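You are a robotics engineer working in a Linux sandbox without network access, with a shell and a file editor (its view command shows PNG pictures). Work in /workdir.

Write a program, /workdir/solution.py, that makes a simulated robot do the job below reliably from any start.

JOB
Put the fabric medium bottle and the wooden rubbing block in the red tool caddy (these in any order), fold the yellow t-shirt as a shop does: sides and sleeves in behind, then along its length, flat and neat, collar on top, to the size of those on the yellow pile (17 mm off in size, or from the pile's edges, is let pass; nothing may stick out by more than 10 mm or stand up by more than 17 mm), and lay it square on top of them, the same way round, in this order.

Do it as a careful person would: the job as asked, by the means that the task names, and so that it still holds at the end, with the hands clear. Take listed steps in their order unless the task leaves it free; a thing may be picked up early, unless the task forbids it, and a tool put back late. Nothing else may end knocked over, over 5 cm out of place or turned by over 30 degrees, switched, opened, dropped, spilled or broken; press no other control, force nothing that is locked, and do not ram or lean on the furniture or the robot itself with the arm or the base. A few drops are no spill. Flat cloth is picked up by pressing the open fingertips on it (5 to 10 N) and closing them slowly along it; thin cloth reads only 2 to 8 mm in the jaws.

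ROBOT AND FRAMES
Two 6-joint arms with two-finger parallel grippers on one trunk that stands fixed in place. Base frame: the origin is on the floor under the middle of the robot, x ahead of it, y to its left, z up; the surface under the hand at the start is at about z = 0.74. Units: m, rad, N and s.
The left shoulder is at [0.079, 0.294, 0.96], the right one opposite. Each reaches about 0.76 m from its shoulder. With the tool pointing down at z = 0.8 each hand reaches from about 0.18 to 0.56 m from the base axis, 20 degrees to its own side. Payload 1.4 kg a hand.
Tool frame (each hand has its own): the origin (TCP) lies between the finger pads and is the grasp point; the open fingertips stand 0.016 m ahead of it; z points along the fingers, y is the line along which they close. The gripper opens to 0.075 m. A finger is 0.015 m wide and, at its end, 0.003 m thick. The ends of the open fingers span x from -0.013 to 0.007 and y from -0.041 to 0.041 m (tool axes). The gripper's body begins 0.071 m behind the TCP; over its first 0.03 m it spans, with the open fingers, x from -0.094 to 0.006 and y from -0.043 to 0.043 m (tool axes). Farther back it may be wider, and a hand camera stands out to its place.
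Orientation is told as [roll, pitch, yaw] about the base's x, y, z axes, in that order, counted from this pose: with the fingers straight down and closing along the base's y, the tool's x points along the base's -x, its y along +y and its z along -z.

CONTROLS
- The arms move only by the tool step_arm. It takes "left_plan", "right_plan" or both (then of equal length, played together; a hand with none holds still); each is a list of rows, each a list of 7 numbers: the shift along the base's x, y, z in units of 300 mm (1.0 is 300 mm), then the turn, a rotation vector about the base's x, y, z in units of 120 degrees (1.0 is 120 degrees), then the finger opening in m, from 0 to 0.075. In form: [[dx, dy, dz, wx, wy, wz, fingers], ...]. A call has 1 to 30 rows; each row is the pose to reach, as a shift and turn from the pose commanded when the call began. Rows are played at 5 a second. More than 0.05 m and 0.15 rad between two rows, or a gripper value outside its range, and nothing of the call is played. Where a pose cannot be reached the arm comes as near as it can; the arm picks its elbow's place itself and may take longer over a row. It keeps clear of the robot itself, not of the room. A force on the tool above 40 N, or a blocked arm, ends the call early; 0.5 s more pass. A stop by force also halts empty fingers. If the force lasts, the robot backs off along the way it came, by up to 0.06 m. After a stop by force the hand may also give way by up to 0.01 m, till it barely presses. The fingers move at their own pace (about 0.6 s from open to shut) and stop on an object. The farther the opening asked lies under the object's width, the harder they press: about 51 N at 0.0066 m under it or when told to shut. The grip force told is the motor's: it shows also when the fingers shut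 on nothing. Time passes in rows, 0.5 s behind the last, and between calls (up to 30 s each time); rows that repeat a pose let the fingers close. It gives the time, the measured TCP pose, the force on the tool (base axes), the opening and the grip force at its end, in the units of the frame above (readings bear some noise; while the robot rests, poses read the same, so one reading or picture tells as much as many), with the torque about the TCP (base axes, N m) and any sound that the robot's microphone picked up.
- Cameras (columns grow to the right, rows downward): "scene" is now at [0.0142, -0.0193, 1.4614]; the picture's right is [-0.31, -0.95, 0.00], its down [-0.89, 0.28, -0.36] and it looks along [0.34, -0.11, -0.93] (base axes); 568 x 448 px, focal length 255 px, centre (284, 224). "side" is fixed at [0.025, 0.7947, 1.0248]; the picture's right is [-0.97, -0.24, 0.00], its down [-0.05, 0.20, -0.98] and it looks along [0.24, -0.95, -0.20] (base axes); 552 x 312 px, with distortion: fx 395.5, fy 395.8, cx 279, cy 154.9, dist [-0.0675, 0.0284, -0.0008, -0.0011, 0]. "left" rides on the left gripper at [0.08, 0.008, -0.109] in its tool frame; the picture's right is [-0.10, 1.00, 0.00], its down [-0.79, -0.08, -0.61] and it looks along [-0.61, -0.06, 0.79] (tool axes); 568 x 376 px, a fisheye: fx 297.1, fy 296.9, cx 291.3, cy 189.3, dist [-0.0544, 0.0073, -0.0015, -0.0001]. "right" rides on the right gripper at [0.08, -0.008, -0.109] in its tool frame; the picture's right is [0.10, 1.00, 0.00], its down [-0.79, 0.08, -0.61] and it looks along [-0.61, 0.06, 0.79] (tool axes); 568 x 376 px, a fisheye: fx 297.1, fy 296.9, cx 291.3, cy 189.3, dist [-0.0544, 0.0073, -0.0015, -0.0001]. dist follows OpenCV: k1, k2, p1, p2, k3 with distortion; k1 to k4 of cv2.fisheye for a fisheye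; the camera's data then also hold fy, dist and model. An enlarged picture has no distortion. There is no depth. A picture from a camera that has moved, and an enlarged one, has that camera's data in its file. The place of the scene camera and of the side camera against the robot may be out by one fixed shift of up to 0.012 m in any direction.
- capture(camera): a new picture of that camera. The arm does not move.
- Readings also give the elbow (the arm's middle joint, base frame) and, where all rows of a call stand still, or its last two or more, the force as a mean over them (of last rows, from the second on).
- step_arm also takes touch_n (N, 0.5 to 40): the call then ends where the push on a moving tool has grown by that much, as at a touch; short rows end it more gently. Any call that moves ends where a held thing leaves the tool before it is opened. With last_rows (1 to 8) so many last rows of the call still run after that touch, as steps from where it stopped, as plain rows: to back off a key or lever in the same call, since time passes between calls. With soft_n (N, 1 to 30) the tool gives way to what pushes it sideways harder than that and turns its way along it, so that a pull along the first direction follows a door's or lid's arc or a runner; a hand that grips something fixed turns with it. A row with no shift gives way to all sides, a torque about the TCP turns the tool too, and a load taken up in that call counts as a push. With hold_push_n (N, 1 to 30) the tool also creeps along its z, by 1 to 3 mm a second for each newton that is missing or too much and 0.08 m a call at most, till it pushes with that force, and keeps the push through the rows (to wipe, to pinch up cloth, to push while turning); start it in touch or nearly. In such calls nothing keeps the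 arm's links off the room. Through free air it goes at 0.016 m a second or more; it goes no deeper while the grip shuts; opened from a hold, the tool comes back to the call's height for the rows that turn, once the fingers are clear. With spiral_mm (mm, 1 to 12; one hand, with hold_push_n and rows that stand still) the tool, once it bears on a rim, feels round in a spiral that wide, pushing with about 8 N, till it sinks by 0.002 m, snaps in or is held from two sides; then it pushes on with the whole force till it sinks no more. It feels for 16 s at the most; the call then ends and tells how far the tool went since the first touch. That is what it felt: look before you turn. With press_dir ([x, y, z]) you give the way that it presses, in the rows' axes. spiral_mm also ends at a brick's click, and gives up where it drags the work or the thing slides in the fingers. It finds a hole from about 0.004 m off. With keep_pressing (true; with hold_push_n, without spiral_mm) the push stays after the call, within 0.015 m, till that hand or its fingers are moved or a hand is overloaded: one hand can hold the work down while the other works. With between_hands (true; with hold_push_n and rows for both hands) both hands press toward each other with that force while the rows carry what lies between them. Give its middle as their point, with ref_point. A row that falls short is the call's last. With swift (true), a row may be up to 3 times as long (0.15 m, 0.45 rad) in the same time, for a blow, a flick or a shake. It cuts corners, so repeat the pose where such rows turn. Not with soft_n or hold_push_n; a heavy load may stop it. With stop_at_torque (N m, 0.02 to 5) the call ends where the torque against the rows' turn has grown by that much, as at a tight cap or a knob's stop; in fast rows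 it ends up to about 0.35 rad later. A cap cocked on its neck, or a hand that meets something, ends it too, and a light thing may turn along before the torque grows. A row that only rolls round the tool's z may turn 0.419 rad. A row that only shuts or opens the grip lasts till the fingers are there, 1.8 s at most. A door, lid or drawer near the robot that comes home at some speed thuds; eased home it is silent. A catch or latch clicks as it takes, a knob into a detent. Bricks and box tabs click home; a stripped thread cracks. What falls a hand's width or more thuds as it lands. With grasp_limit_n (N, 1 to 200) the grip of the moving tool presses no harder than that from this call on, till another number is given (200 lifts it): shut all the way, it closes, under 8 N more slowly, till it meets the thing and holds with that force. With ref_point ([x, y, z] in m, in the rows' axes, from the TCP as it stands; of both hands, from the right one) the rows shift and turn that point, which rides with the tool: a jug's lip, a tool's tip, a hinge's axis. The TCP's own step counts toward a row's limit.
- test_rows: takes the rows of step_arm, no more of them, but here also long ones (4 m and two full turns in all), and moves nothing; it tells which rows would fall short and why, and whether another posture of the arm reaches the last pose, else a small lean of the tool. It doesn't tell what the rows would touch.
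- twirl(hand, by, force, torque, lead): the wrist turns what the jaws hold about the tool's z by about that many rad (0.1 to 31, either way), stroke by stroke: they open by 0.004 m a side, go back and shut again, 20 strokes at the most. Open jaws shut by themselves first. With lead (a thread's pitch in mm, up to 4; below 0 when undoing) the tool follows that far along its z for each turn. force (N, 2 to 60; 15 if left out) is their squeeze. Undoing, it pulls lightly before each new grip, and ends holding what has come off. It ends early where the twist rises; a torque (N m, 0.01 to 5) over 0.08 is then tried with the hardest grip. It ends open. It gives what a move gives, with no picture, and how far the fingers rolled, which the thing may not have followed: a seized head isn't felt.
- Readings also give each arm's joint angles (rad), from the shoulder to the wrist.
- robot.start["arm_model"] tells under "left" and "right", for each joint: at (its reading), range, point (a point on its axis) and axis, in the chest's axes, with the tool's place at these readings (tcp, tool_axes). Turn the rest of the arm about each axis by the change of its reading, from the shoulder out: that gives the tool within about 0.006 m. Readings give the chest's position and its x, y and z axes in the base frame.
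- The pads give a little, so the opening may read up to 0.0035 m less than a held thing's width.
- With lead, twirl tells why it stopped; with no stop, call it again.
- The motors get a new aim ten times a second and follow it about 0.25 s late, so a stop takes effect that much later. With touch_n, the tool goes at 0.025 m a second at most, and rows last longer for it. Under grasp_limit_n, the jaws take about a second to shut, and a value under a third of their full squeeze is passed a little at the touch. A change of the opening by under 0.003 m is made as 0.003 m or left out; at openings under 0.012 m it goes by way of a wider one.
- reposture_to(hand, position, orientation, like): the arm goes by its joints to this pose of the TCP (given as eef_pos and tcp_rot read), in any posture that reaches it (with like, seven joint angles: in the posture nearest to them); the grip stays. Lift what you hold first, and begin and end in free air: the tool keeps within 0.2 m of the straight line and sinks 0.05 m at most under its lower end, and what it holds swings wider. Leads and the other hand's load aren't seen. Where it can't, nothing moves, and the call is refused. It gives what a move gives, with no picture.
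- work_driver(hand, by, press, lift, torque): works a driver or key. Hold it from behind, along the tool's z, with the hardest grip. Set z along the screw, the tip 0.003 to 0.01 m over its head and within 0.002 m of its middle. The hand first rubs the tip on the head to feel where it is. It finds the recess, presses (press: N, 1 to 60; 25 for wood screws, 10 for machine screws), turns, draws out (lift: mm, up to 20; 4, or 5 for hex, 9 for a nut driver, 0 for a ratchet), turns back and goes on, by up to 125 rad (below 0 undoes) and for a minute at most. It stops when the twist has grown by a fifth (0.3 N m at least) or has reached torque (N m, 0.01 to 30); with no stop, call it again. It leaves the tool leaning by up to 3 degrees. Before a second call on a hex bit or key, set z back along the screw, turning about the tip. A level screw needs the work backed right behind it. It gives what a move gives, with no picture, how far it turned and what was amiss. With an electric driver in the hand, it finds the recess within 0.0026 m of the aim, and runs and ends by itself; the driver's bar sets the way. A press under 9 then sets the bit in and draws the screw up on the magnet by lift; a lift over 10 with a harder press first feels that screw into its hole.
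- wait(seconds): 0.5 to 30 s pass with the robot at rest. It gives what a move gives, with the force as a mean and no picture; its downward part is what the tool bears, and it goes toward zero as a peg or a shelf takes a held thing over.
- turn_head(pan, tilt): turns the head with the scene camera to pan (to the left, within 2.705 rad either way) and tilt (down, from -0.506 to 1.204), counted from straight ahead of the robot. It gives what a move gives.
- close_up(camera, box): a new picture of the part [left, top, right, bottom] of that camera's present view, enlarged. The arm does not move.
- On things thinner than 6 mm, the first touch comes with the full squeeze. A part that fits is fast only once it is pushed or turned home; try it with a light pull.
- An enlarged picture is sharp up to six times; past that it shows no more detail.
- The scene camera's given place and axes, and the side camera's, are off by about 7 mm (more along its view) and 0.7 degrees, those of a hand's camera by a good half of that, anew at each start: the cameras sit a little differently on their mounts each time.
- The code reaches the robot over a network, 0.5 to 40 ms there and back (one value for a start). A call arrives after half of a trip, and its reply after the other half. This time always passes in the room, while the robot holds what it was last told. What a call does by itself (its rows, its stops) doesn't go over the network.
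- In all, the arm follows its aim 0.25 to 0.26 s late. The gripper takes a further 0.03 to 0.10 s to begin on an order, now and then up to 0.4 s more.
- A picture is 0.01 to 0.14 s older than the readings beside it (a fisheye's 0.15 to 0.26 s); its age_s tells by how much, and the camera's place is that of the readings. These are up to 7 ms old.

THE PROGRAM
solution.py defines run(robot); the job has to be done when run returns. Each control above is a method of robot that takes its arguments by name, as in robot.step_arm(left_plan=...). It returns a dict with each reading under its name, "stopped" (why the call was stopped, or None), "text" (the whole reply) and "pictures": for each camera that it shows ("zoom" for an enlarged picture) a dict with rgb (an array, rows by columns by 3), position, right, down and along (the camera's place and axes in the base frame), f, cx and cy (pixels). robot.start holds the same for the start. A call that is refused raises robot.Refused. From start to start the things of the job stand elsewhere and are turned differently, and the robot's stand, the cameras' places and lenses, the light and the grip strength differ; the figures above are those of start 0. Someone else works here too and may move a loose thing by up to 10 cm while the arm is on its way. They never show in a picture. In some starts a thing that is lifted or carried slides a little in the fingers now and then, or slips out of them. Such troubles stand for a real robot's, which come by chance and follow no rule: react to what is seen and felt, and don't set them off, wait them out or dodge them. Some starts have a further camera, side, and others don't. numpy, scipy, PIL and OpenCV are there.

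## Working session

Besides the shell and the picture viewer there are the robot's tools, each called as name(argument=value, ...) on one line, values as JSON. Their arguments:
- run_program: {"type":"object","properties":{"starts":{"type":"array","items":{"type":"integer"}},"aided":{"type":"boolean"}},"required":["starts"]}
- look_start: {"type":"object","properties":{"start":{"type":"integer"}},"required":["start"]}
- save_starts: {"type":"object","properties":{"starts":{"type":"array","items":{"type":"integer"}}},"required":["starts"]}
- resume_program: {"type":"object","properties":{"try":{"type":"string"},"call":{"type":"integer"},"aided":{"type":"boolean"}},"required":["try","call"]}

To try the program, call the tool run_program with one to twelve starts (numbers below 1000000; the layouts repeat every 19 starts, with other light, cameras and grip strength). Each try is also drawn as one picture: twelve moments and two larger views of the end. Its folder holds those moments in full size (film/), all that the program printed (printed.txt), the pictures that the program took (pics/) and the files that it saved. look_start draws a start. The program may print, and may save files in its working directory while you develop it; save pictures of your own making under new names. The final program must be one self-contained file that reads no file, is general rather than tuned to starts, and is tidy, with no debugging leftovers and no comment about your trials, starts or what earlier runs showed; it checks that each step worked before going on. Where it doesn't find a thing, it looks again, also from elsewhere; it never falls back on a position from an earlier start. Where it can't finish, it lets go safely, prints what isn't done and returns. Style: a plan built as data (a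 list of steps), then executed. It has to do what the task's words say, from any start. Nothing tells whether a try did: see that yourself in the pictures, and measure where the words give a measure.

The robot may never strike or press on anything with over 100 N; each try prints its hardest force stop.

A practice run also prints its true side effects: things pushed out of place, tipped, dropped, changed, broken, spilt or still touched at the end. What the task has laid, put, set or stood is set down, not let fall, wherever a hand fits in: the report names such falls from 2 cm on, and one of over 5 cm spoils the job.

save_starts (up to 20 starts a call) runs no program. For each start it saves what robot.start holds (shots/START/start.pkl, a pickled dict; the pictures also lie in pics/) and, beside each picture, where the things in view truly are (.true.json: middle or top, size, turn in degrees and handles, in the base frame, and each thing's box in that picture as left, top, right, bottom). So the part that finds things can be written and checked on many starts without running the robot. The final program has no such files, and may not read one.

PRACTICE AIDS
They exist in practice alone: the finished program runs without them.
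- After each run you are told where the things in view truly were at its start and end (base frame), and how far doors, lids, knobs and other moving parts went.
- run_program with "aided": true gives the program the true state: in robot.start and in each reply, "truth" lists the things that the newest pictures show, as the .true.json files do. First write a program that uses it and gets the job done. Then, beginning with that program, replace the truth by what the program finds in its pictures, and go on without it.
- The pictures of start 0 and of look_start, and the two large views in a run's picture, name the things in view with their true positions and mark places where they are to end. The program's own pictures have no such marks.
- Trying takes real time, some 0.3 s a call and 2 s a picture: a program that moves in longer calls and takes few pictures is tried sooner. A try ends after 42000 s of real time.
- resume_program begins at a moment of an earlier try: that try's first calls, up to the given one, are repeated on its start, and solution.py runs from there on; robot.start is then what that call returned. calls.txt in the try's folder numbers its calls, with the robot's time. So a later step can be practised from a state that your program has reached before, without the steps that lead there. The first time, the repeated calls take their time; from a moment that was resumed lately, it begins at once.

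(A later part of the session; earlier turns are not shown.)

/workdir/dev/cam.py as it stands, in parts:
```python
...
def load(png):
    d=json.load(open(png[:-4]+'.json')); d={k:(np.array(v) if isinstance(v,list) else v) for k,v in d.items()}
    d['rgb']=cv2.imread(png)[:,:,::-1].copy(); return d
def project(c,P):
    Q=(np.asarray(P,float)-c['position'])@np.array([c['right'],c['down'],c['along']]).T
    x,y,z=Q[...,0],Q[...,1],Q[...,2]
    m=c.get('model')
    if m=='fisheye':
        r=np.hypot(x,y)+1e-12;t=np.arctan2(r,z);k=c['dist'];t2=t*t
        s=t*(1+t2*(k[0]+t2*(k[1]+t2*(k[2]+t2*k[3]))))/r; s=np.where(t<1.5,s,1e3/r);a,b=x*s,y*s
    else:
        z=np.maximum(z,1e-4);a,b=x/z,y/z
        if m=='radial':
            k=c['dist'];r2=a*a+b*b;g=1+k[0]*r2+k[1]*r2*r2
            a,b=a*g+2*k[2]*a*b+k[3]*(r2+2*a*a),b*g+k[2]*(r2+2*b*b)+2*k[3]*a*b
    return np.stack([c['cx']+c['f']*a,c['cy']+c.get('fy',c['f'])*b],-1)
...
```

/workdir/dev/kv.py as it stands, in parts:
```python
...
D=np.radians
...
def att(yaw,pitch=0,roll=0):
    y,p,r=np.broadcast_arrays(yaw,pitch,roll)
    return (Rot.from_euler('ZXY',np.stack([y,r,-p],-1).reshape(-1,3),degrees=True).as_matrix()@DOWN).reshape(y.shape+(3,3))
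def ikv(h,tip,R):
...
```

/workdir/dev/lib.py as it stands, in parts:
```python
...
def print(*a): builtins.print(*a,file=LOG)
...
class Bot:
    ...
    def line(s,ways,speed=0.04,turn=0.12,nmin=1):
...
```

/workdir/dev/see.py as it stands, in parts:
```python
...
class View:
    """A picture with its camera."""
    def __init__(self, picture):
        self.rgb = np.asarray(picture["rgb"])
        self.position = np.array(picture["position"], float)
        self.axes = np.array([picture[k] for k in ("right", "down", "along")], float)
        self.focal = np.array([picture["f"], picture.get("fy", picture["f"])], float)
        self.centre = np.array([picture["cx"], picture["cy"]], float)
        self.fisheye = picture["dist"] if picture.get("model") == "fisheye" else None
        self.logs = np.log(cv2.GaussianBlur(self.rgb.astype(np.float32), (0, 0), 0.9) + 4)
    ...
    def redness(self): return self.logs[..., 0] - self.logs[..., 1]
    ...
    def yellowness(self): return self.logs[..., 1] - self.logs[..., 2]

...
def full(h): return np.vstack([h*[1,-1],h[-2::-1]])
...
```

```bash
cd /workdir/dev && cat > an8.py <<'E'
from kv import *
np.set_printoptions(precision=3,suppress=True,linewidth=170)
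LAY=[(.193,-.09),(.193,-.14),(.193,-.19),(.193,-.24),(.243,-.14),(.243,-.19),(.243,-.24),(.293,-.14),(.293,-.19),(.293,-.24),(.293,-.29),(.343,-.14),(.343,-.19)]
def P3(p,z): return np.concatenate([p,np.full(p.shape[:-1]+(1,),z)],-1)
def slack(h,p,yaw,pitches,z=0.742,roll=0):
    return np.max([np.where(g.min(-1)>0.05,s,-1) for s,g,q in (ikv(h,P3(p,z),att(yaw,t,roll)) for t in pitches)],0)
for x0,yc in LAY:
    X,Y,T=np.meshgrid(np.arange(.19,.36,.005),np.arange(-.05,.16,.005),np.arange(-16,5,2.),indexing='ij')
    u=np.stack([np.cos(D(T)),np.sin(D(T))],-1); v=u[...,::-1]*[-1,1]; o=np.stack([X,Y],-1)
    A=o+.02*u; B=o+.40*u; A2=A-.188*v; B2=B-.188*v
    cadx=x0+.06
    m=dict(cad=yc+.32-(Y+(cadx-X)*np.tan(D(T)))-.02,
      rrel=slack('right',B-.018*v,T,(44,),.752,roll=8)-.01,
      l2=slack('left',A2,T,(0,10,20),.76)-.012, r2=slack('right',B2,T,(36,),.76)-.012,
      edge=A2[...,0]-(x0-.045)-.018, plat=(A2[...,0]-.25), pull=np.minimum(A[...,1],B[...,1])-(yc+.094)-.012,
      pile=((o+.22*u-.188*v)[...,1]+.21)*0.5)
    d=Y-yc-.094
    m['shear']=0.3*d+0.025-np.abs(X-x0)
    M=np.min(list(m.values()),0); i=np.unravel_index(M.argmax(),M.shape)
    A0=np.array([x0+.02,yc+.094]);B0=A0+[.38,0]
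    print(x0,yc,'->%.3f %.3f %d'%(X[i],Y[i],T[i]),' '.join('%s %.3f'%(k,a[i]) for k,a in m.items()),'| first L %.3f R %.3f'%(slack('left',A0,0,(0,10,20),.76),slack('right',B0,0,(36,),.76)))
E
python3 an8.py
```

```text
0.193 -0.09 ->0.225 0.045 4 cad 0.163 rrel 0.004 l2 0.053 r2 0.031 edge 0.092 plat 0.008 pull 0.030 pile 0.041 shear 0.005 | first L 0.218 R 0.023
0.193 -0.14 ->0.230 0.025 4 cad 0.133 rrel 0.011 l2 0.032 r2 0.033 edge 0.097 plat 0.013 pull 0.060 pile 0.031 shear 0.009 | first L 0.171 R 0.050
0.193 -0.19 ->0.235 0.010 4 cad 0.099 rrel 0.015 l2 0.016 r2 0.033 edge 0.102 plat 0.018 pull 0.095 pile 0.024 shear 0.015 | first L 0.124 R 0.074
0.193 -0.24 ->0.240 0.010 2 cad 0.050 rrel 0.017 l2 0.018 r2 0.036 edge 0.101 plat 0.017 pull 0.145 pile 0.020 shear 0.025 | first L 0.075 R 0.093
0.243 -0.14 ->0.240 0.010 2 cad 0.148 rrel 0.017 l2 0.018 r2 0.036 edge 0.051 plat 0.017 pull 0.045 pile 0.020 shear 0.039 | first L 0.154 R 0.007
0.243 -0.19 ->0.240 0.010 2 cad 0.098 rrel 0.017 l2 0.018 r2 0.036 edge 0.051 plat 0.017 pull 0.095 pile 0.020 shear 0.054 | first L 0.108 R 0.028
0.243 -0.24 ->0.240 0.010 2 cad 0.048 rrel 0.017 l2 0.018 r2 0.036 edge 0.051 plat 0.017 pull 0.145 pile 0.020 shear 0.069 | first L 0.062 R 0.046
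0.293 -0.14 ->0.265 0.005 -2 cad 0.158 rrel 0.010 l2 0.011 r2 0.031 edge 0.012 plat 0.028 pull 0.025 pile 0.010 shear 0.012 | first L 0.131 R -0.038
0.293 -0.19 ->0.265 0.005 -2 cad 0.108 rrel 0.010 l2 0.011 r2 0.031 edge 0.012 plat 0.028 pull 0.075 pile 0.010 shear 0.027 | first L 0.088 R -0.018
0.293 -0.24 ->0.265 0.005 -2 cad 0.058 rrel 0.010 l2 0.011 r2 0.031 edge 0.012 plat 0.028 pull 0.125 pile 0.010 shear 0.042 | first L 0.043 R -0.002
0.293 -0.29 ->0.265 0.005 -2 cad 0.008 rrel 0.010 l2 0.011 r2 0.031 edge 0.012 plat 0.028 pull 0.175 pile 0.010 shear 0.057 | first L -0.002 R 0.010
0.343 -0.14 ->0.300 -0.005 -4 cad 0.172 rrel -0.011 l2 -0.007 r2 0.007 edge -0.009 plat 0.057 pull 0.001 pile 0.001 shear -0.006 | first L 0.104 R -0.083
0.343 -0.19 ->0.280 -0.005 2 cad 0.111 rrel -0.010 l2 -0.010 r2 0.001 edge -0.009 plat 0.057 pull 0.080 pile 0.012 shear -0.011 | first L 0.063 R -0.065
```

```bash
cd /workdir/dev && cat > an9.py <<'E'
import glob,sys,cv2,numpy as np
fs=[f'../runs/005_start{s}/pics/004_zoom.png' for s in (0,1,2,3,4,5,6,7,8,9)]+[f'../runs/011_start{s}/pics/{n}.png' for s in (1,3,6,10) for n in ('008_left','009_right')]
ims=[]
for f in fs:
    rgb=cv2.imread(f)[:,:,::-1]
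    L=np.log(cv2.GaussianBlur(rgb.astype(np.float32),(0,0),0.9)+4); r=L[...,0]-L[...,1]; y=L[...,1]-L[...,2]
    k=L.mean(2)>np.log(35)
    H,_,_=np.histogram2d(y[k],r[k],bins=(200,200),range=((-0.7,1.3),(-0.8,1.2)))
    h=cv2.applyColorMap((np.clip(np.log1p(H)/6,0,1)*255).astype(np.uint8),cv2.COLORMAP_INFERNO)[::-1].copy()
    h[130,::2]=255;h[::2,80]=255;h[80,::6]=255;h[30,::6]=255;h[::6,130]=255
    im=cv2.resize(rgb[:,:,::-1],(250,200),interpolation=cv2.INTER_AREA)
    ims.append(np.hstack([im,h]))
cv2.imwrite('t.png',np.vstack([np.hstack(ims[i:i+3]) for i in range(0,18,3)]))
E
python3 an9.py
```

```text
(no output)
```

View /workdir/dev/t.png

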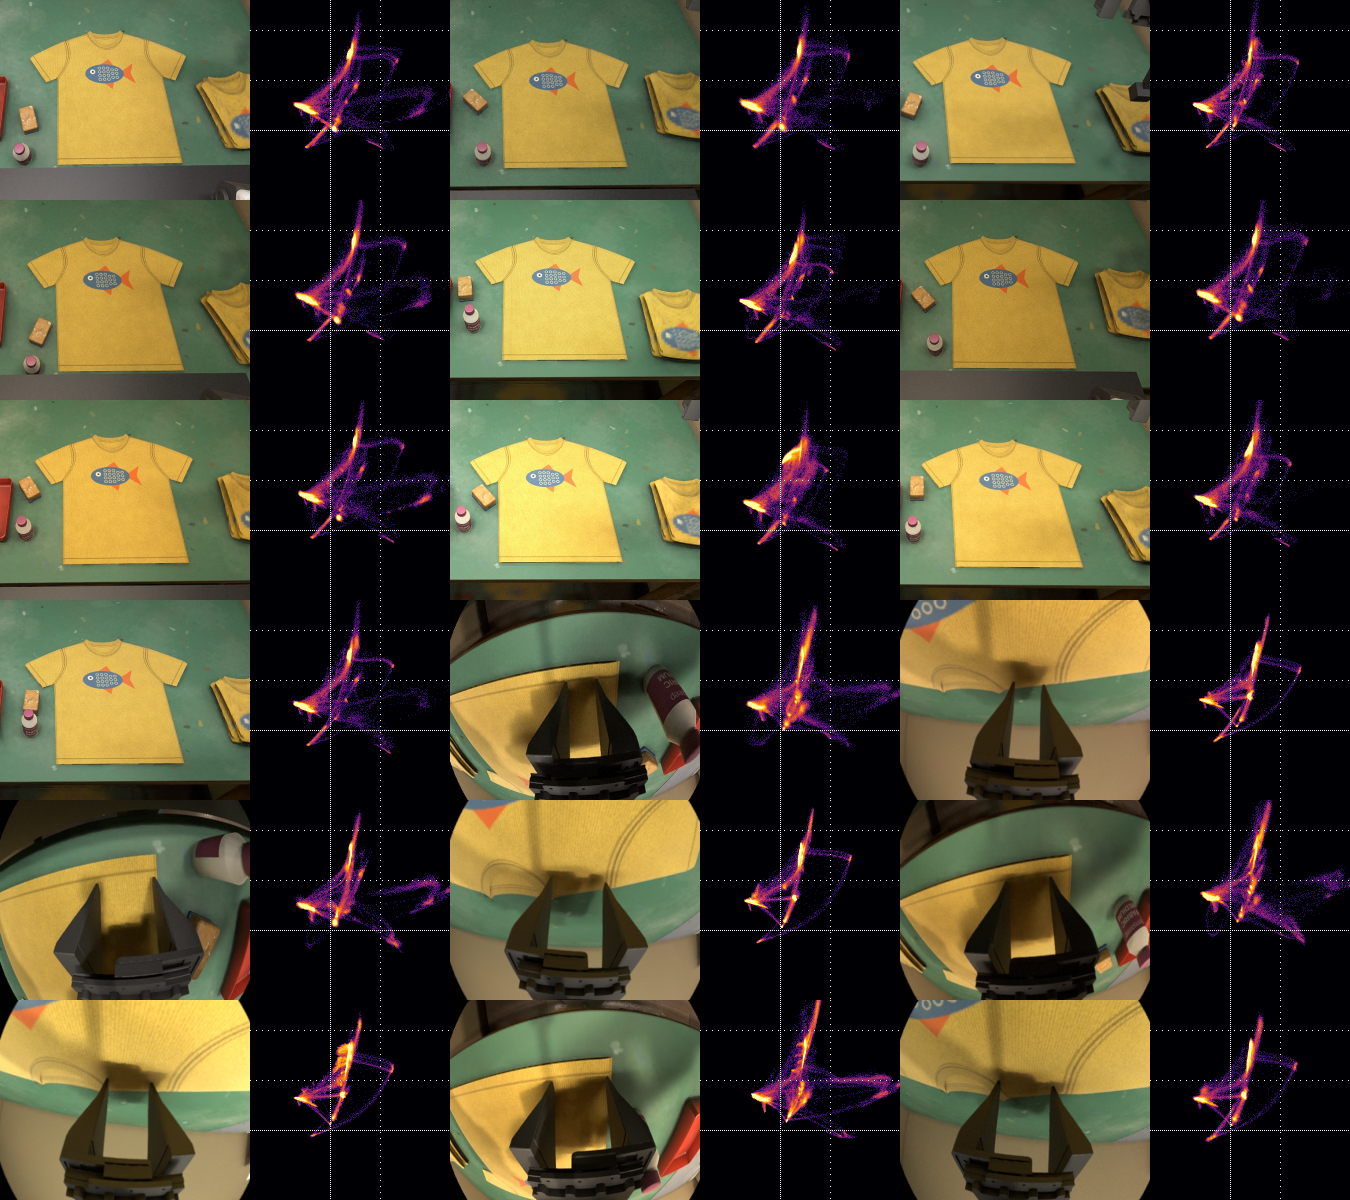

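```bash
cd /workdir
mkdir -p src && cat > src/a_head.py <<'E'
"""Put the bottle and the block in the caddy, fold the t-shirt and lay it on the pile.

The shirt lies face up, so each fold is made by pinching its line at both ends, lifting it until
the part to be hidden hangs free, and laying the line down over that part. The last fold needs
both hands over the pile, so the pile is drawn in for it and slid back to its place afterwards.

Points are in the base frame, in metres; angles are in degrees.
"""
import copy
from dataclasses import dataclass, replace

import cv2
import numpy as np
from scipy import ndimage
from scipy.spatial import cKDTree
from scipy.spatial.transform import Rotation

HANDS = ("left", "right")
UP = np.array([0.0, 0.0, 1.0])

TABLE_Z = 0.74
CLOTH_Z = 0.743
PILE_Z = 0.78
TABLE_AREA = (0.15, 0.90, -0.85, 0.45)


class Trouble(Exception):
    """A step did not work and cannot be put right."""


# ---------------------------------------------------------------- geometry

def unit(angle):
    return np.array([np.cos(np.radians(angle)), np.sin(np.radians(angle))])


def heading(vector):
    return float(np.degrees(np.arctan2(vector[1], vector[0])))


def raised(points, z):
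    """Plane points at height z."""
    points = np.asarray(points, float)[..., :2]
    return np.concatenate([points, np.full(points.shape[:-1] + (1,), z)], -1)


def box_round(points, margin):
    """(least x, greatest x, least y, greatest y) round some points."""
    points = np.atleast_2d(points)[:, :2]
    low, high = points.min(0) - margin, points.max(0) + margin
    return low[0], high[0], low[1], high[1]


def trace(corners, step=0.002):
    """Closely spaced points along a closed polygon."""
    sides = zip(corners, np.roll(corners, -1, 0))
    return np.vstack([np.linspace(a, b, 1 + int(np.linalg.norm(b - a) / step), endpoint=False) for a, b in sides])


@dataclass(frozen=True)
class Frame:
    """A place on the table with a direction: u runs along it, v to the left of it."""
    origin: np.ndarray
    angle: float

    @property
    def axes(self):
        return np.array([unit(self.angle), unit(self.angle + 90)])

    def at(self, uv):
        return self.origin + np.asarray(uv, float) @ self.axes

    def local(self, points):
        return (np.asarray(points, float)[..., :2] - self.origin) @ self.axes.T

    def shifted(self, uv):
        return Frame(self.at(uv), self.angle)


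def rectangle(points):
    """The least rectangle round some points: its frame (u along the longer side), length and width."""
    centre, size, angle = cv2.minAreaRect((points * 1000).astype(np.float32))
    if size[0] < size[1]:
        size, angle = size[::-1], angle + 90
    return Frame(np.array(centre) / 1000, (angle + 90) % 180 - 90), size[0] / 1000, size[1] / 1000

E
cat > src/b_view.py <<'E'

# ---------------------------------------------------------------- pictures

class View:
    """A picture with its camera."""

    def __init__(self, picture):
        self.position = np.array(picture["position"], float)
        self.axes = np.array([picture[name] for name in ("right", "down", "along")], float)
        self.focal = np.array([picture["f"], picture.get("fy", picture["f"])], float)
        self.centre = np.array([picture["cx"], picture["cy"]], float)
        self.fisheye = picture["dist"] if picture.get("model") == "fisheye" else None
        logs = np.log(cv2.GaussianBlur(np.asarray(picture["rgb"], np.float32), (0, 0), 0.9) + 4)
        self.light = logs.mean(2)
        self.redness = logs[..., 0] - logs[..., 1]
        self.yellowness = logs[..., 1] - logs[..., 2]

    def moved(self, motion, about):
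        """The same picture, its camera shifted by motion[:3] and turned about a point by motion[3:]."""
        turn = Rotation.from_rotvec(motion[3:]).as_matrix()
        view = copy.copy(self)
        view.position = about + turn @ (self.position - about) + motion[:3]
        view.axes = self.axes @ turn.T
        return view

    def _lens(self, angle):
        return angle * (1 + sum(k * angle ** (2 * i + 2) for i, k in enumerate(self.fisheye)))

    def project(self, points):
        seen = (np.asarray(points, float) - self.position) @ self.axes.T
        if self.fisheye is None:
            return self.centre + self.focal * seen[..., :2] / np.maximum(seen[..., 2:], 1e-4)
        radius = np.linalg.norm(seen[..., :2], axis=-1, keepdims=True) + 1e-12
        angle = np.minimum(np.arctan2(radius, seen[..., 2:]), 1.6)
        return self.centre + self.focal * seen[..., :2] / radius * self._lens(angle)

    def ground(self, pixels, z):
        """Where the rays of some pixels meet the level z."""
        rays = (pixels - self.centre) / self.focal
        if self.fisheye is None:
            rays = raised(rays, 1.0)
        else:
            radius = np.linalg.norm(rays, axis=-1, keepdims=True) + 1e-12
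            angles = np.linspace(0, 1.6, 400)
            angle = np.interp(radius, self._lens(angles), angles)
            rays = np.concatenate([rays / radius * np.sin(angle), np.cos(angle)], -1)
        rays = rays @ self.axes
        return self.position[:2] + rays[..., :2] * (z - self.position[2]) / np.minimum(rays[..., 2:], -1e-3)

    def colour(self, name):
        """The pixels of one of the COLOURS."""
        least_red, most_red, least_yellow, most_yellow = COLOURS[name]
        return ((self.redness > least_red) & (self.redness < most_red) & (self.yellowness > least_yellow)
                & (self.yellowness < most_yellow) & (self.light > np.log(24)))

    def patches(self, mask, box, heights, least_area, cell=0.001):
        """Connected sets of plane points that show on the mask at all the heights, the largest first."""
        grid = np.stack(np.meshgrid(np.arange(box[0], box[1], cell), np.arange(box[2], box[3], cell),
                                    indexing="ij"), -1)
        mask = mask.astype(np.float32)
        hit = np.ones(grid.shape[:2], bool)
        for z in heights:
            pixels = (self.project(raised(grid, z)) - 0.5).astype(np.float32)
            hit &= cv2.remap(mask, pixels[..., 0], pixels[..., 1], cv2.INTER_LINEAR) > 0.5
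        hit = ndimage.binary_opening(ndimage.binary_fill_holes(hit), iterations=2)
        labels, _ = ndimage.label(hit)
        areas = np.bincount(labels.ravel())[1:] * cell ** 2
        return [grid[labels == k + 1] for k in np.argsort(-areas) if areas[k] >= least_area]

    def cloth_edges(self):
        """Sub-pixel points where the yellow cloth meets the green table or the blue print."""
        yellow = ndimage.binary_erosion(self.colour("cloth") & (self.light > np.log(45)), iterations=2)
        if not yellow.any():
            return np.zeros((0, 2))
        warmth = self.redness + self.yellowness
        level = warmth - np.median(warmth[yellow]) + 0.5
        cool = ndimage.binary_erosion(self.colour("cool"))
        near = ndimage.maximum_filter(yellow, 13) & ndimage.maximum_filter(cool, 13)
        here, found = level[:-1, :-1], []
        for step, there in (((1, 0), level[:-1, 1:]), ((0, 1), level[1:, :-1])):
            rows, columns = np.nonzero((here * there < 0) & near[:-1, :-1])
            part = here[rows, columns] / (here[rows, columns] - there[rows, columns])
            found.append(np.stack([columns, rows], -1) + 0.5 + np.outer(part, step))
        return np.concatenate(found)


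# Ranges of log(red / green) and log(green / blue).
COLOURS = {
    "cloth": (-0.06, 0.95, 0.57, 3.0),
    "cool": (-0.8, -0.07, -0.8, 0.55),
    "table": (-0.8, -0.1, 0.08, 0.55),
    "print": (-0.8, 0.12, -0.8, 0.25),
    "caddy": (0.6, 3.0, -0.05, 0.55),
    "cap": (0.25, 1.2, -0.8, -0.06),
    "wood": (0.12, 0.5, 0.22, 0.62),
}


def register(view, outline, about, spread):
    """The motion of a camera that lays an outline (points in space) on the cloth edges that it shows.

    spread says how far the camera may be off, for each of the six parts of the motion. Also
    returns the number of edge pixels that then lie on the outline.
    """
    edges = view.cloth_edges()
    level = outline[:, 2].mean()
    gaps, _ = cKDTree(outline[:, :2]).query(view.ground(edges, level))
    edges = edges[gaps < 0.05][::2]
    motion = np.zeros(6)
    if len(edges) < 20:
        return motion, 0
    _, neighbours = cKDTree(outline).query(outline, 7)
    runs = outline[neighbours] - outline[neighbours].mean(1, keepdims=True)
    tangents = 0.001 * np.linalg.eigh(runs.transpose(0, 2, 1) @ runs)[1][..., -1]
    prior = 1 / np.square(spread)
    for slack in (20, 14, 10, 7, 5, 3.5, 2.5, 2, 2):
        now = view.moved(motion, about)
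        pixels = now.project(outline)
        gaps, nearest = cKDTree(pixels).query(edges)
        points, pixels = outline[nearest], pixels[nearest]
        along = now.project(points + tangents[nearest]) - pixels
        normals = along[:, ::-1] * [1, -1] / (np.linalg.norm(along, axis=1, keepdims=True) + 1e-9)
        misses = ((edges - pixels) * normals).sum(1)
        slopes = np.stack([((view.moved(motion + nudge, about).project(points) - pixels) * normals).sum(1) / 1e-4
                           for nudge in np.eye(6) * 1e-4], 1)
        noise = np.hypot(3.0, 0.008 * slopes[:, 2])
        weights = (noise * (1 + (np.maximum(abs(misses), gaps - 4) / slack) ** 2)) ** -2
        motion += np.linalg.solve(slopes.T @ (slopes * weights[:, None]) + np.diag(prior),
                                  slopes.T @ (weights * misses) - prior * motion)
    return motion, 2 * int(((abs(misses) < 2.5) & (gaps < 6)).sum())


def chart(view, box, z):
    """The cloth edges that a view shows inside a box, as points at height z."""
    points = view.ground(view.cloth_edges(), z)
    inside = (points > box[::2]).all(1) & (points < box[1::2]).all(1)
    _, firsts = np.unique(np.round(points[inside] / 0.0015), axis=0, return_index=True)
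    return raised(points[inside][firsts], z)

E
cat > dev/an10.py <<'E'
import sys,time,json,glob; sys.path.insert(0,'/workdir/dev')
from cam import load
exec(open('/workdir/src/a_head.py').read()+open('/workdir/src/b_view.py').read())
np.set_printoptions(precision=4,suppress=True,linewidth=170)
if __name__=='__main__':
  ims=[]
  for f in [f'/workdir/runs/005_start{s}/pics/003_scene.png' for s in (0,2,4,7)]+[f'/workdir/runs/005_start{s}/pics/006_zoom.png' for s in (3,4,7,9)]+[f'/workdir/runs/011_start{s}/pics/008_left.png' for s in (1,3,6,10)]:
    p=load(f); v=View(p); im=(p['rgb']*0.35).astype(np.uint8)
    for n,c in (('cloth',(255,255,0)),('table',(0,120,0)),('caddy',(255,0,0)),('cap',(255,0,255)),('wood',(200,120,60))): im[v.colour(n)]=c
    e=v.cloth_edges().astype(int); im[e[:,1],e[:,0]]=(0,255,255)
    o=np.zeros((448,568,3),np.uint8); im=im[:448,:568]; o[:im.shape[0],:im.shape[1]]=im; ims.append(cv2.resize(o,None,fx=0.75,fy=0.75,interpolation=cv2.INTER_AREA))
  cv2.imwrite('/workdir/dev/t.png',np.vstack([np.hstack(ims[i:i+4]) for i in range(0,12,4)])[:,:,::-1])
E
python3 dev/an10.py
```

```text
(no output)
```

View /workdir/dev/t.png

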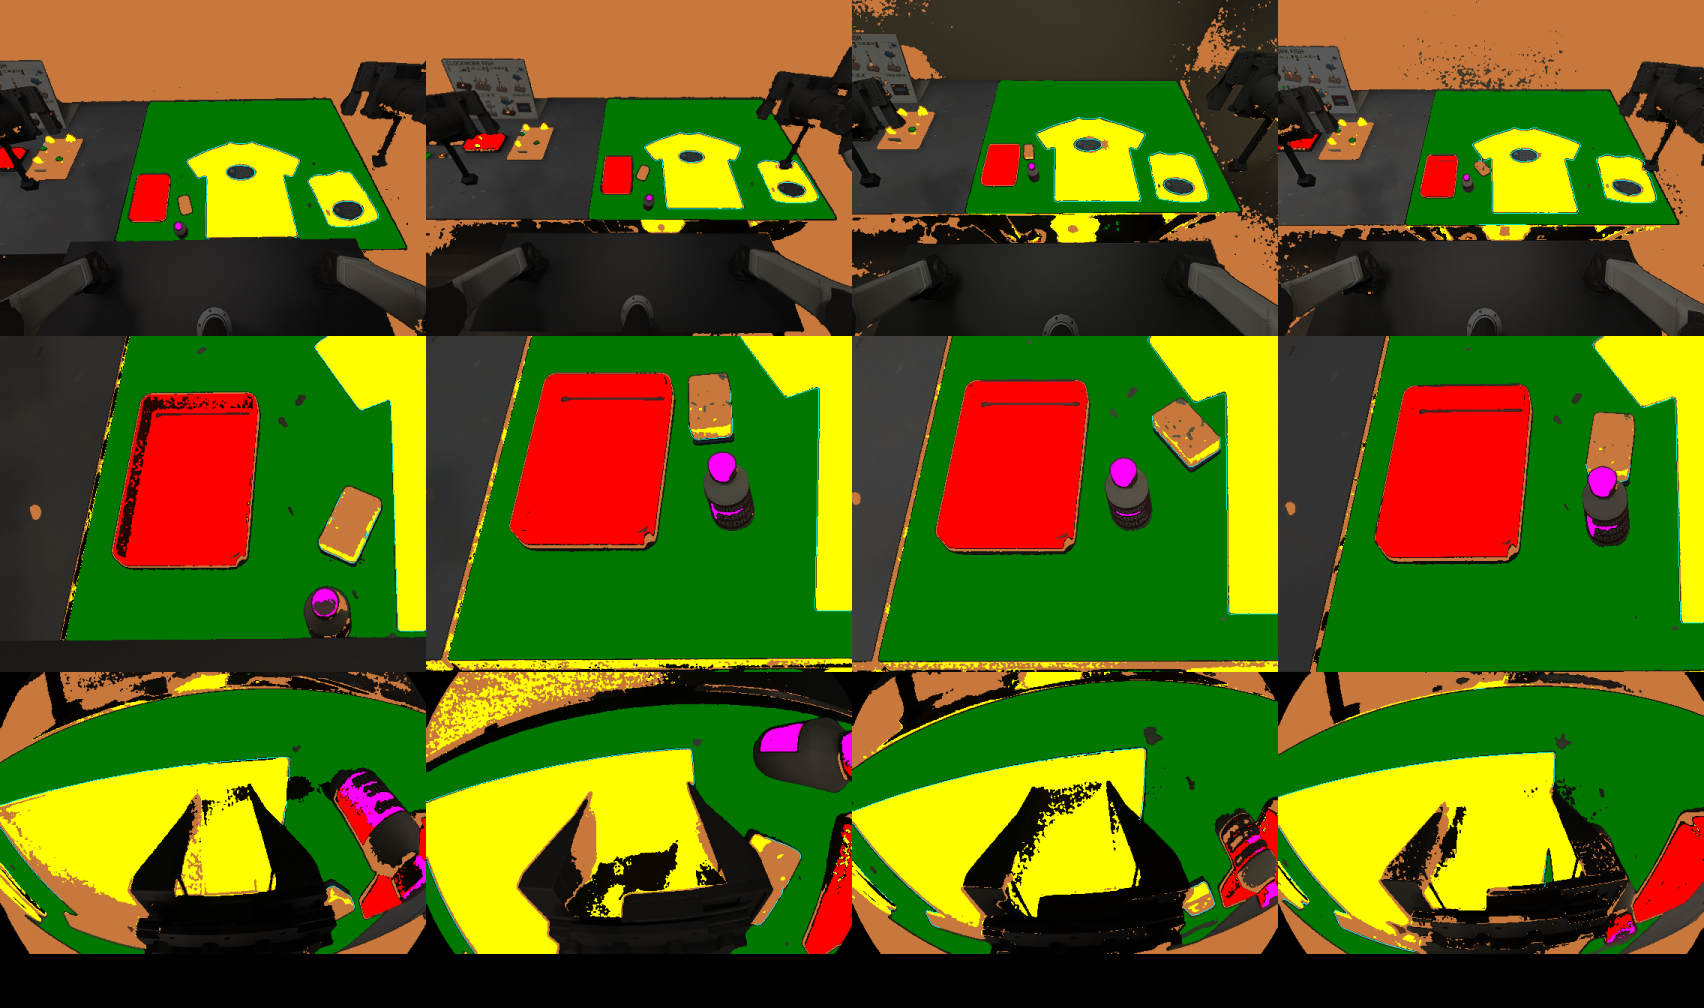

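```bash
cd /workdir && python3 - <<'E'
s=open('src/b_view.py').read()
a=s.index('# Ranges of log(red'); b=s.index('def register')
s=s[:a]+s[b:]
s=s.replace('''class View:
    """A picture with its camera."""
''','''# Each colour is a test on log(red / green) and log(green / blue), balanced on the green table top.
TABLE_COLOUR = (-0.28, 0.28)
COLOURS = {
    "table": lambda red, yellow: (red < -0.11) & (yellow > 0.08) & (yellow < 0.55),
    "cool": lambda red, yellow: (red < -0.08) & (yellow < 0.55),
    "cloth": lambda red, yellow: (red > -0.1) & (yellow > 0.54) & (abs(yellow - red - 0.3) > 0.13),
    "print": lambda red, yellow: (red < 0.12) & (yellow < 0.28),
    "caddy": lambda red, yellow: (red > 0.55) & (yellow > -0.05) & (yellow < 0.55),
    "cap": lambda red, yellow: (red > 0.22) & (yellow < -0.04),
    "wood": lambda red, yellow: (red > 0.08) & (red < 0.55) & (yellow > 0.24) & (abs(yellow - red - 0.22) < 0.22),
}


class View:
    """A picture with its camera."""
''')
s=s.replace('''        self.yellowness = logs[..., 1] - logs[..., 2]
''','''        self.yellowness = logs[..., 1] - logs[..., 2]
        table = self.colour("table")
        if table.mean() > 0.02:
            self.redness += TABLE_COLOUR[0] - np.median(self.redness[table])
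            self.yellowness += TABLE_COLOUR[1] - np.median(self.yellowness[table])
''')
a=s.index('        """The pixels of one of the COLOURS."""'); b=s.index('    def patches')
s=s[:a]+'''        """The pixels of one of the COLOURS."""
        return COLOURS[name](self.redness, self.yellowness) & (self.light > np.log(24))

'''+s[b:]
s=s.replace('''(abs(yellow - red - 0.3) > 0.13)''','''(yellow - red > 0.42)''')
s=s.replace('''    "print":''','''    "orange": lambda red, yellow: (red > 0.3) & (yellow > 0.45),
    "print":''')
open('src/b_view.py','w').write(s)
E
python3 dev/an10.py
```

```text
(no output)
```

View /workdir/dev/t.png

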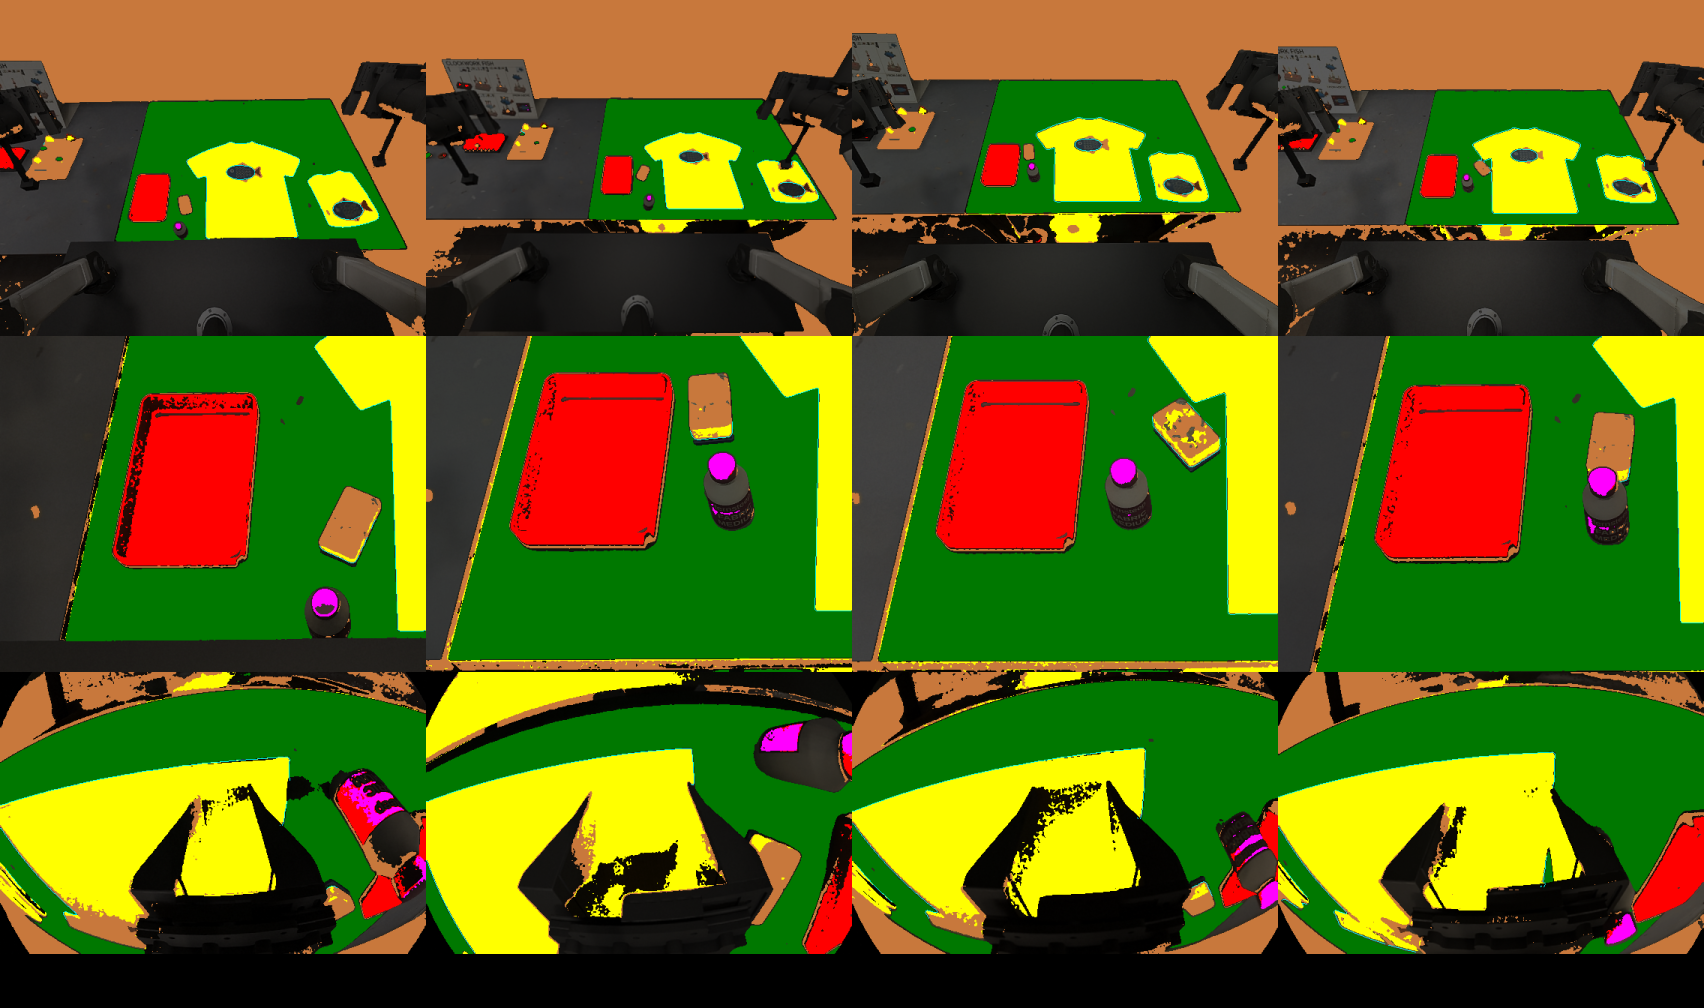

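```bash
cd /workdir && cat > src/c_find.py <<'E'

# ---------------------------------------------------------------- finding things

# The left half of the flat shirt: u from the hem to the collar, v from the middle line.
HALF_SHIRT = np.array([(0, 0.1665), (0.2605, 0.1665), (0.2463, 0.2037), (0.336, 0.26), (0.345, 0.255),
                       (0.398, 0.1645), (0.4263, 0.0943), (0.4364, 0.0683), (0.4496, 0.0544),
                       (0.438, 0.035), (0.434, 0)])
SHIRT_OUTLINE = trace(np.vstack([HALF_SHIRT * [1, -1], HALF_SHIRT[-2::-1]]))
SHIRT_MIDDLE = np.array([0.227, 0.0])
FOLDED_LENGTH, FOLDED_WIDTH = 0.227, 0.184
PRINT_ON_PILE = np.array([-0.057, 0.016])
CADDY_LENGTH, CADDY_WIDTH, CADDY_HEIGHT = 0.19, 0.13, 0.04


def cloth_patches(view, box, heights, least_area, cell=0.001):
    cloth = view.colour("cloth") | view.colour("orange")
    if not cloth.any():
        return []
    lit = view.light > np.percentile(view.light[cloth], 75) - 1.0
    return view.patches(ndimage.binary_closing(cloth & lit, iterations=2), box, heights, least_area, cell)


def guess_shirt(view):
    """A rough frame for the flat shirt: the origin in the middle of the hem, u toward the collar."""
    patches = cloth_patches(view, TABLE_AREA, [CLOTH_Z], 0.12, cell=0.003)
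    if not patches:
        return None
    edges = cKDTree(chart(view, box_round(patches[0], 0.02), CLOTH_Z)[:, :2])
    frames = [Frame(patches[0].mean(0), angle).shifted(-SHIRT_MIDDLE) for angle in range(-180, 180, 4)]
    return min(frames, key=lambda frame: np.minimum(edges.query(frame.at(SHIRT_OUTLINE[::4]))[0], 0.03).mean())


def fit_shirt(view, guess, outline=SHIRT_OUTLINE, tilt=1e-4):
    """The frame of the flat shirt, and the error in the camera's height and tilt that its shape shows."""
    spread = [0.03, 0.03, tilt, tilt, tilt, 0.1]
    motion, matched = register(view, raised(guess.at(outline), CLOTH_Z), view.position, spread)
    if matched < 200:
        return None
    turn, foot = -np.degrees(motion[5]), view.position[:2]
    frame = Frame(Frame(foot, turn).at(guess.origin - foot - motion[:2]), guess.angle + turn)
    return frame, motion * [0, 0, 1, 1, 1, 0]


def find_print(view, box, z):
    """The frame of the blue oval on a shirt's chest: u toward the collar, the oval's long axis along v."""
    cloths = cloth_patches(view, box, [z], 0.02)
    if not cloths:
        return None
    body, length, width = rectangle(cloths[0])
    for oval in view.patches(ndimage.binary_closing(view.colour("print"), iterations=2), box, [z], 0.004):
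        spreads, axes = np.linalg.eigh(np.cov(oval.T))
        if (abs(body.local(oval.mean(0))) < [length / 2, width / 2]).all() and 4 * np.sqrt(spreads[1]) < 0.15:
            return Frame(oval.mean(0), (heading(axes[:, 0]) + 90) % 180 - 90)
    return None


def find_pile(view, box):
    """The frame of the top shirt of the pile: the origin in its middle, u toward the collar."""
    oval = find_print(view, box, PILE_Z)
    return oval and oval.shifted(-PRINT_ON_PILE)


def find_caddy(view, box):
    for patch in view.patches(ndimage.binary_closing(view.colour("caddy"), iterations=3), box,
                              [TABLE_Z + CADDY_HEIGHT - 0.004], 0.008, cell=0.002):
        frame, length, width = rectangle(patch)
        if abs(length - CADDY_LENGTH) < 0.04 and abs(width - CADDY_WIDTH) < 0.04:
            return frame
    return None


def find_bottle(view, box):
    """The frame of the standing bottle, found by its cap, the brightest pink patch."""
    def brightness(patch):
        columns, rows = view.project(raised(patch, TABLE_Z + 0.1)).astype(int).T
        return view.light.take(np.ravel_multi_index((rows, columns), view.light.shape, mode="clip")).mean()

    caps = [patch for patch in view.patches(view.colour("cap"), box, [TABLE_Z + 0.094, TABLE_Z + 0.1], 0.00015)
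            if rectangle(patch)[1] < 0.04]
    return Frame(max(caps, key=brightness).mean(0), 0.0) if caps else None


def find_block(view, box):
    """The frame of the block, u along its length."""
    wood = ndimage.binary_closing(view.colour("wood"), iterations=2)
    for patch in view.patches(wood, box, [TABLE_Z + 0.024, TABLE_Z + 0.034], 0.0015):
        frame, length, width = rectangle(patch)
        if 0.05 < length < 0.09 and 0.028 < width < 0.058:
            return frame
    return None

E
cat > dev/an11.py <<'E'
import sys,time,json,glob; sys.path.insert(0,'/workdir/dev')
from cam import load
exec(''.join(open(f).read() for f in sorted(glob.glob('/workdir/src/[abc]_*.py'))))
np.set_printoptions(precision=4,suppress=True,linewidth=170)
def truth(s):
    T={}
    for f in sorted(glob.glob(f'/workdir/shots/{s%19}/pics/*.true.json')):
        d=json.load(open(f))
        for t in (d if isinstance(d,list) else d.get('things',d)):
            n=t['name']
            if 'folded' in n: n='pile' if t['centre'][2]>0.76 else 'pile0'
            T[n]=t
    return T
PT={0:(.338,-.506,-80),4:(.444,-.469,-92),6:(.395,-.537,-95),3:(.321,-.572,-76),5:(.379,-.571,-94)}
if __name__=='__main__':
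  for s in range(10):
    L=lambda n:View(load(f'/workdir/runs/005_start{s}/pics/{n}.png'))
    T=truth(s); o=np.array([T['yellow t-shirt']['own_corners'][0][0],T['yellow t-shirt']['centre'][1]])
    t0=time.time(); g=guess_shirt(L('003_scene')); t1=time.time()
    v=L('004_zoom'); f,err=fit_shirt(v,g,tilt=0.02); t2=time.time()
    C=lambda n:(lambda v:v.moved(err,v.position))(L(n))
    f2,_=fit_shirt(C('004_zoom'),f)
    rel=lambda fr,t,a=None:'None' if fr is None else '%s %.1f'%(((f2.local(fr.origin)+o-t[:2])*1000).round().astype(int),fr.angle-f2.angle-(0 if a is None else a+90))
    v=C('006_zoom'); box=(0.15,0.7,o[1]+0.1,o[1]+0.5)
    out=[rel(fn(v,box),T[n]['centre'],T[n]['yaw']) for fn,n in((find_caddy,'red tool caddy'),(find_bottle,'fabric medium bottle'),(find_block,'wooden rubbing block'))]
    t3=time.time()
    p=find_pile(C('005_zoom'),(o[0]-.05,o[0]+.35,o[1]-.56,o[1]-.2))
    print(s,'guess',(g.origin-o).round(3),g.angle,'fit',(f.origin-o).round(3),round(f.angle,1),(f2.origin-f.origin).round(4),out,'pile',rel(p,PT[s],PT[s][2]) if s in PT else p is not None,'t %.2f %.2f %.2f %.2f'%(t1-t0,t2-t1,t3-t2,time.time()-t3))
E
python3 dev/an11.py
```

```text
0 guess [ 0.01  -0.002] 0 fit [-0.004  0.003] 0.8 [0.     0.0001] ['[-2 -3] 0.1', '[6 1] 4.2', '[ 1 -1] 0.2'] pile [-1  1] -1.5 t 0.19 0.08 0.35 0.16
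1 guess [-0.01   0.005] 0 fit [0.    0.003] 0.4 [ 0. -0.] ['[-2 -2] 0.6', '[ 1 -1] 16.6', '[-1  1] 0.6'] pile True t 0.21 0.11 0.44 0.20
2 guess [0.003 0.001] 0 fit [0.001 0.003] -0.1 [0. 0.] ['[-2 -1] 0.1', '[1 0] 19.1', '[-3  0] 0.3'] pile True t 0.22 0.12 0.40 0.19
3 guess [-0.012 -0.009] 0 fit [-0.008 -0.004] 0.3 [ 0. -0.] ['[-1 -1] -0.3', '[ 5 -1] 29.7', '[-1 -1] 0.5'] pile [0 1] -0.5 t 0.20 0.08 0.44 0.20
4 guess [0.012 0.014] 0 fit [-0.004  0.006] 0.4 [-0.  0.] ['[-2 -3] -0.4', '[ 0 -2] -23.4', '[-2 -3] 0.2'] pile [-2  0] -2.9 t 0.22 0.09 0.43 0.21
5 guess [-0.007  0.006] 0 fit [-0.008  0.005] -0.3 [ 0. -0.] ['[-1 -2] 0.3', '[0 0] 17.3', '[-1  1] 0.7'] pile [-2  0] -3.5 t 0.19 0.11 0.40 0.16
6 guess [ 0.006 -0.017] 0 fit [ 0.    -0.003] 0.5 [0.0001 0.    ] ['[-2 -3] 0.3', '[ 1 -1] -37.5', '[1 0] 0.0'] pile [-2 -1] -3.2 t 0.22 0.10 0.44 0.19
7 guess [0.004 0.019] 0 fit [0.001 0.017] 0.1 [-0.  0.] ['[-3 -5] -0.1', '[ 0 -2] -2.1', 'None'] pile True t 0.21 0.11 0.44 0.21
8 guess [-0.009 -0.01 ] 0 fit [-0.009 -0.002] -0.3 [-0.  0.] ['[-3 -2] -0.6', '[ 1 -1] -28.7', '[-4 -1] 0.7'] pile True t 0.21 0.12 0.44 0.20
9 guess [ 0.001 -0.007] 0 fit [-0.008  0.006] 0.1 [0. 0.] ['[-3 -2] -0.1', '[ 0 -1] -25.1', '[ 1 -2] 0.2'] pile True t 0.22 0.12 0.46 0.21
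```

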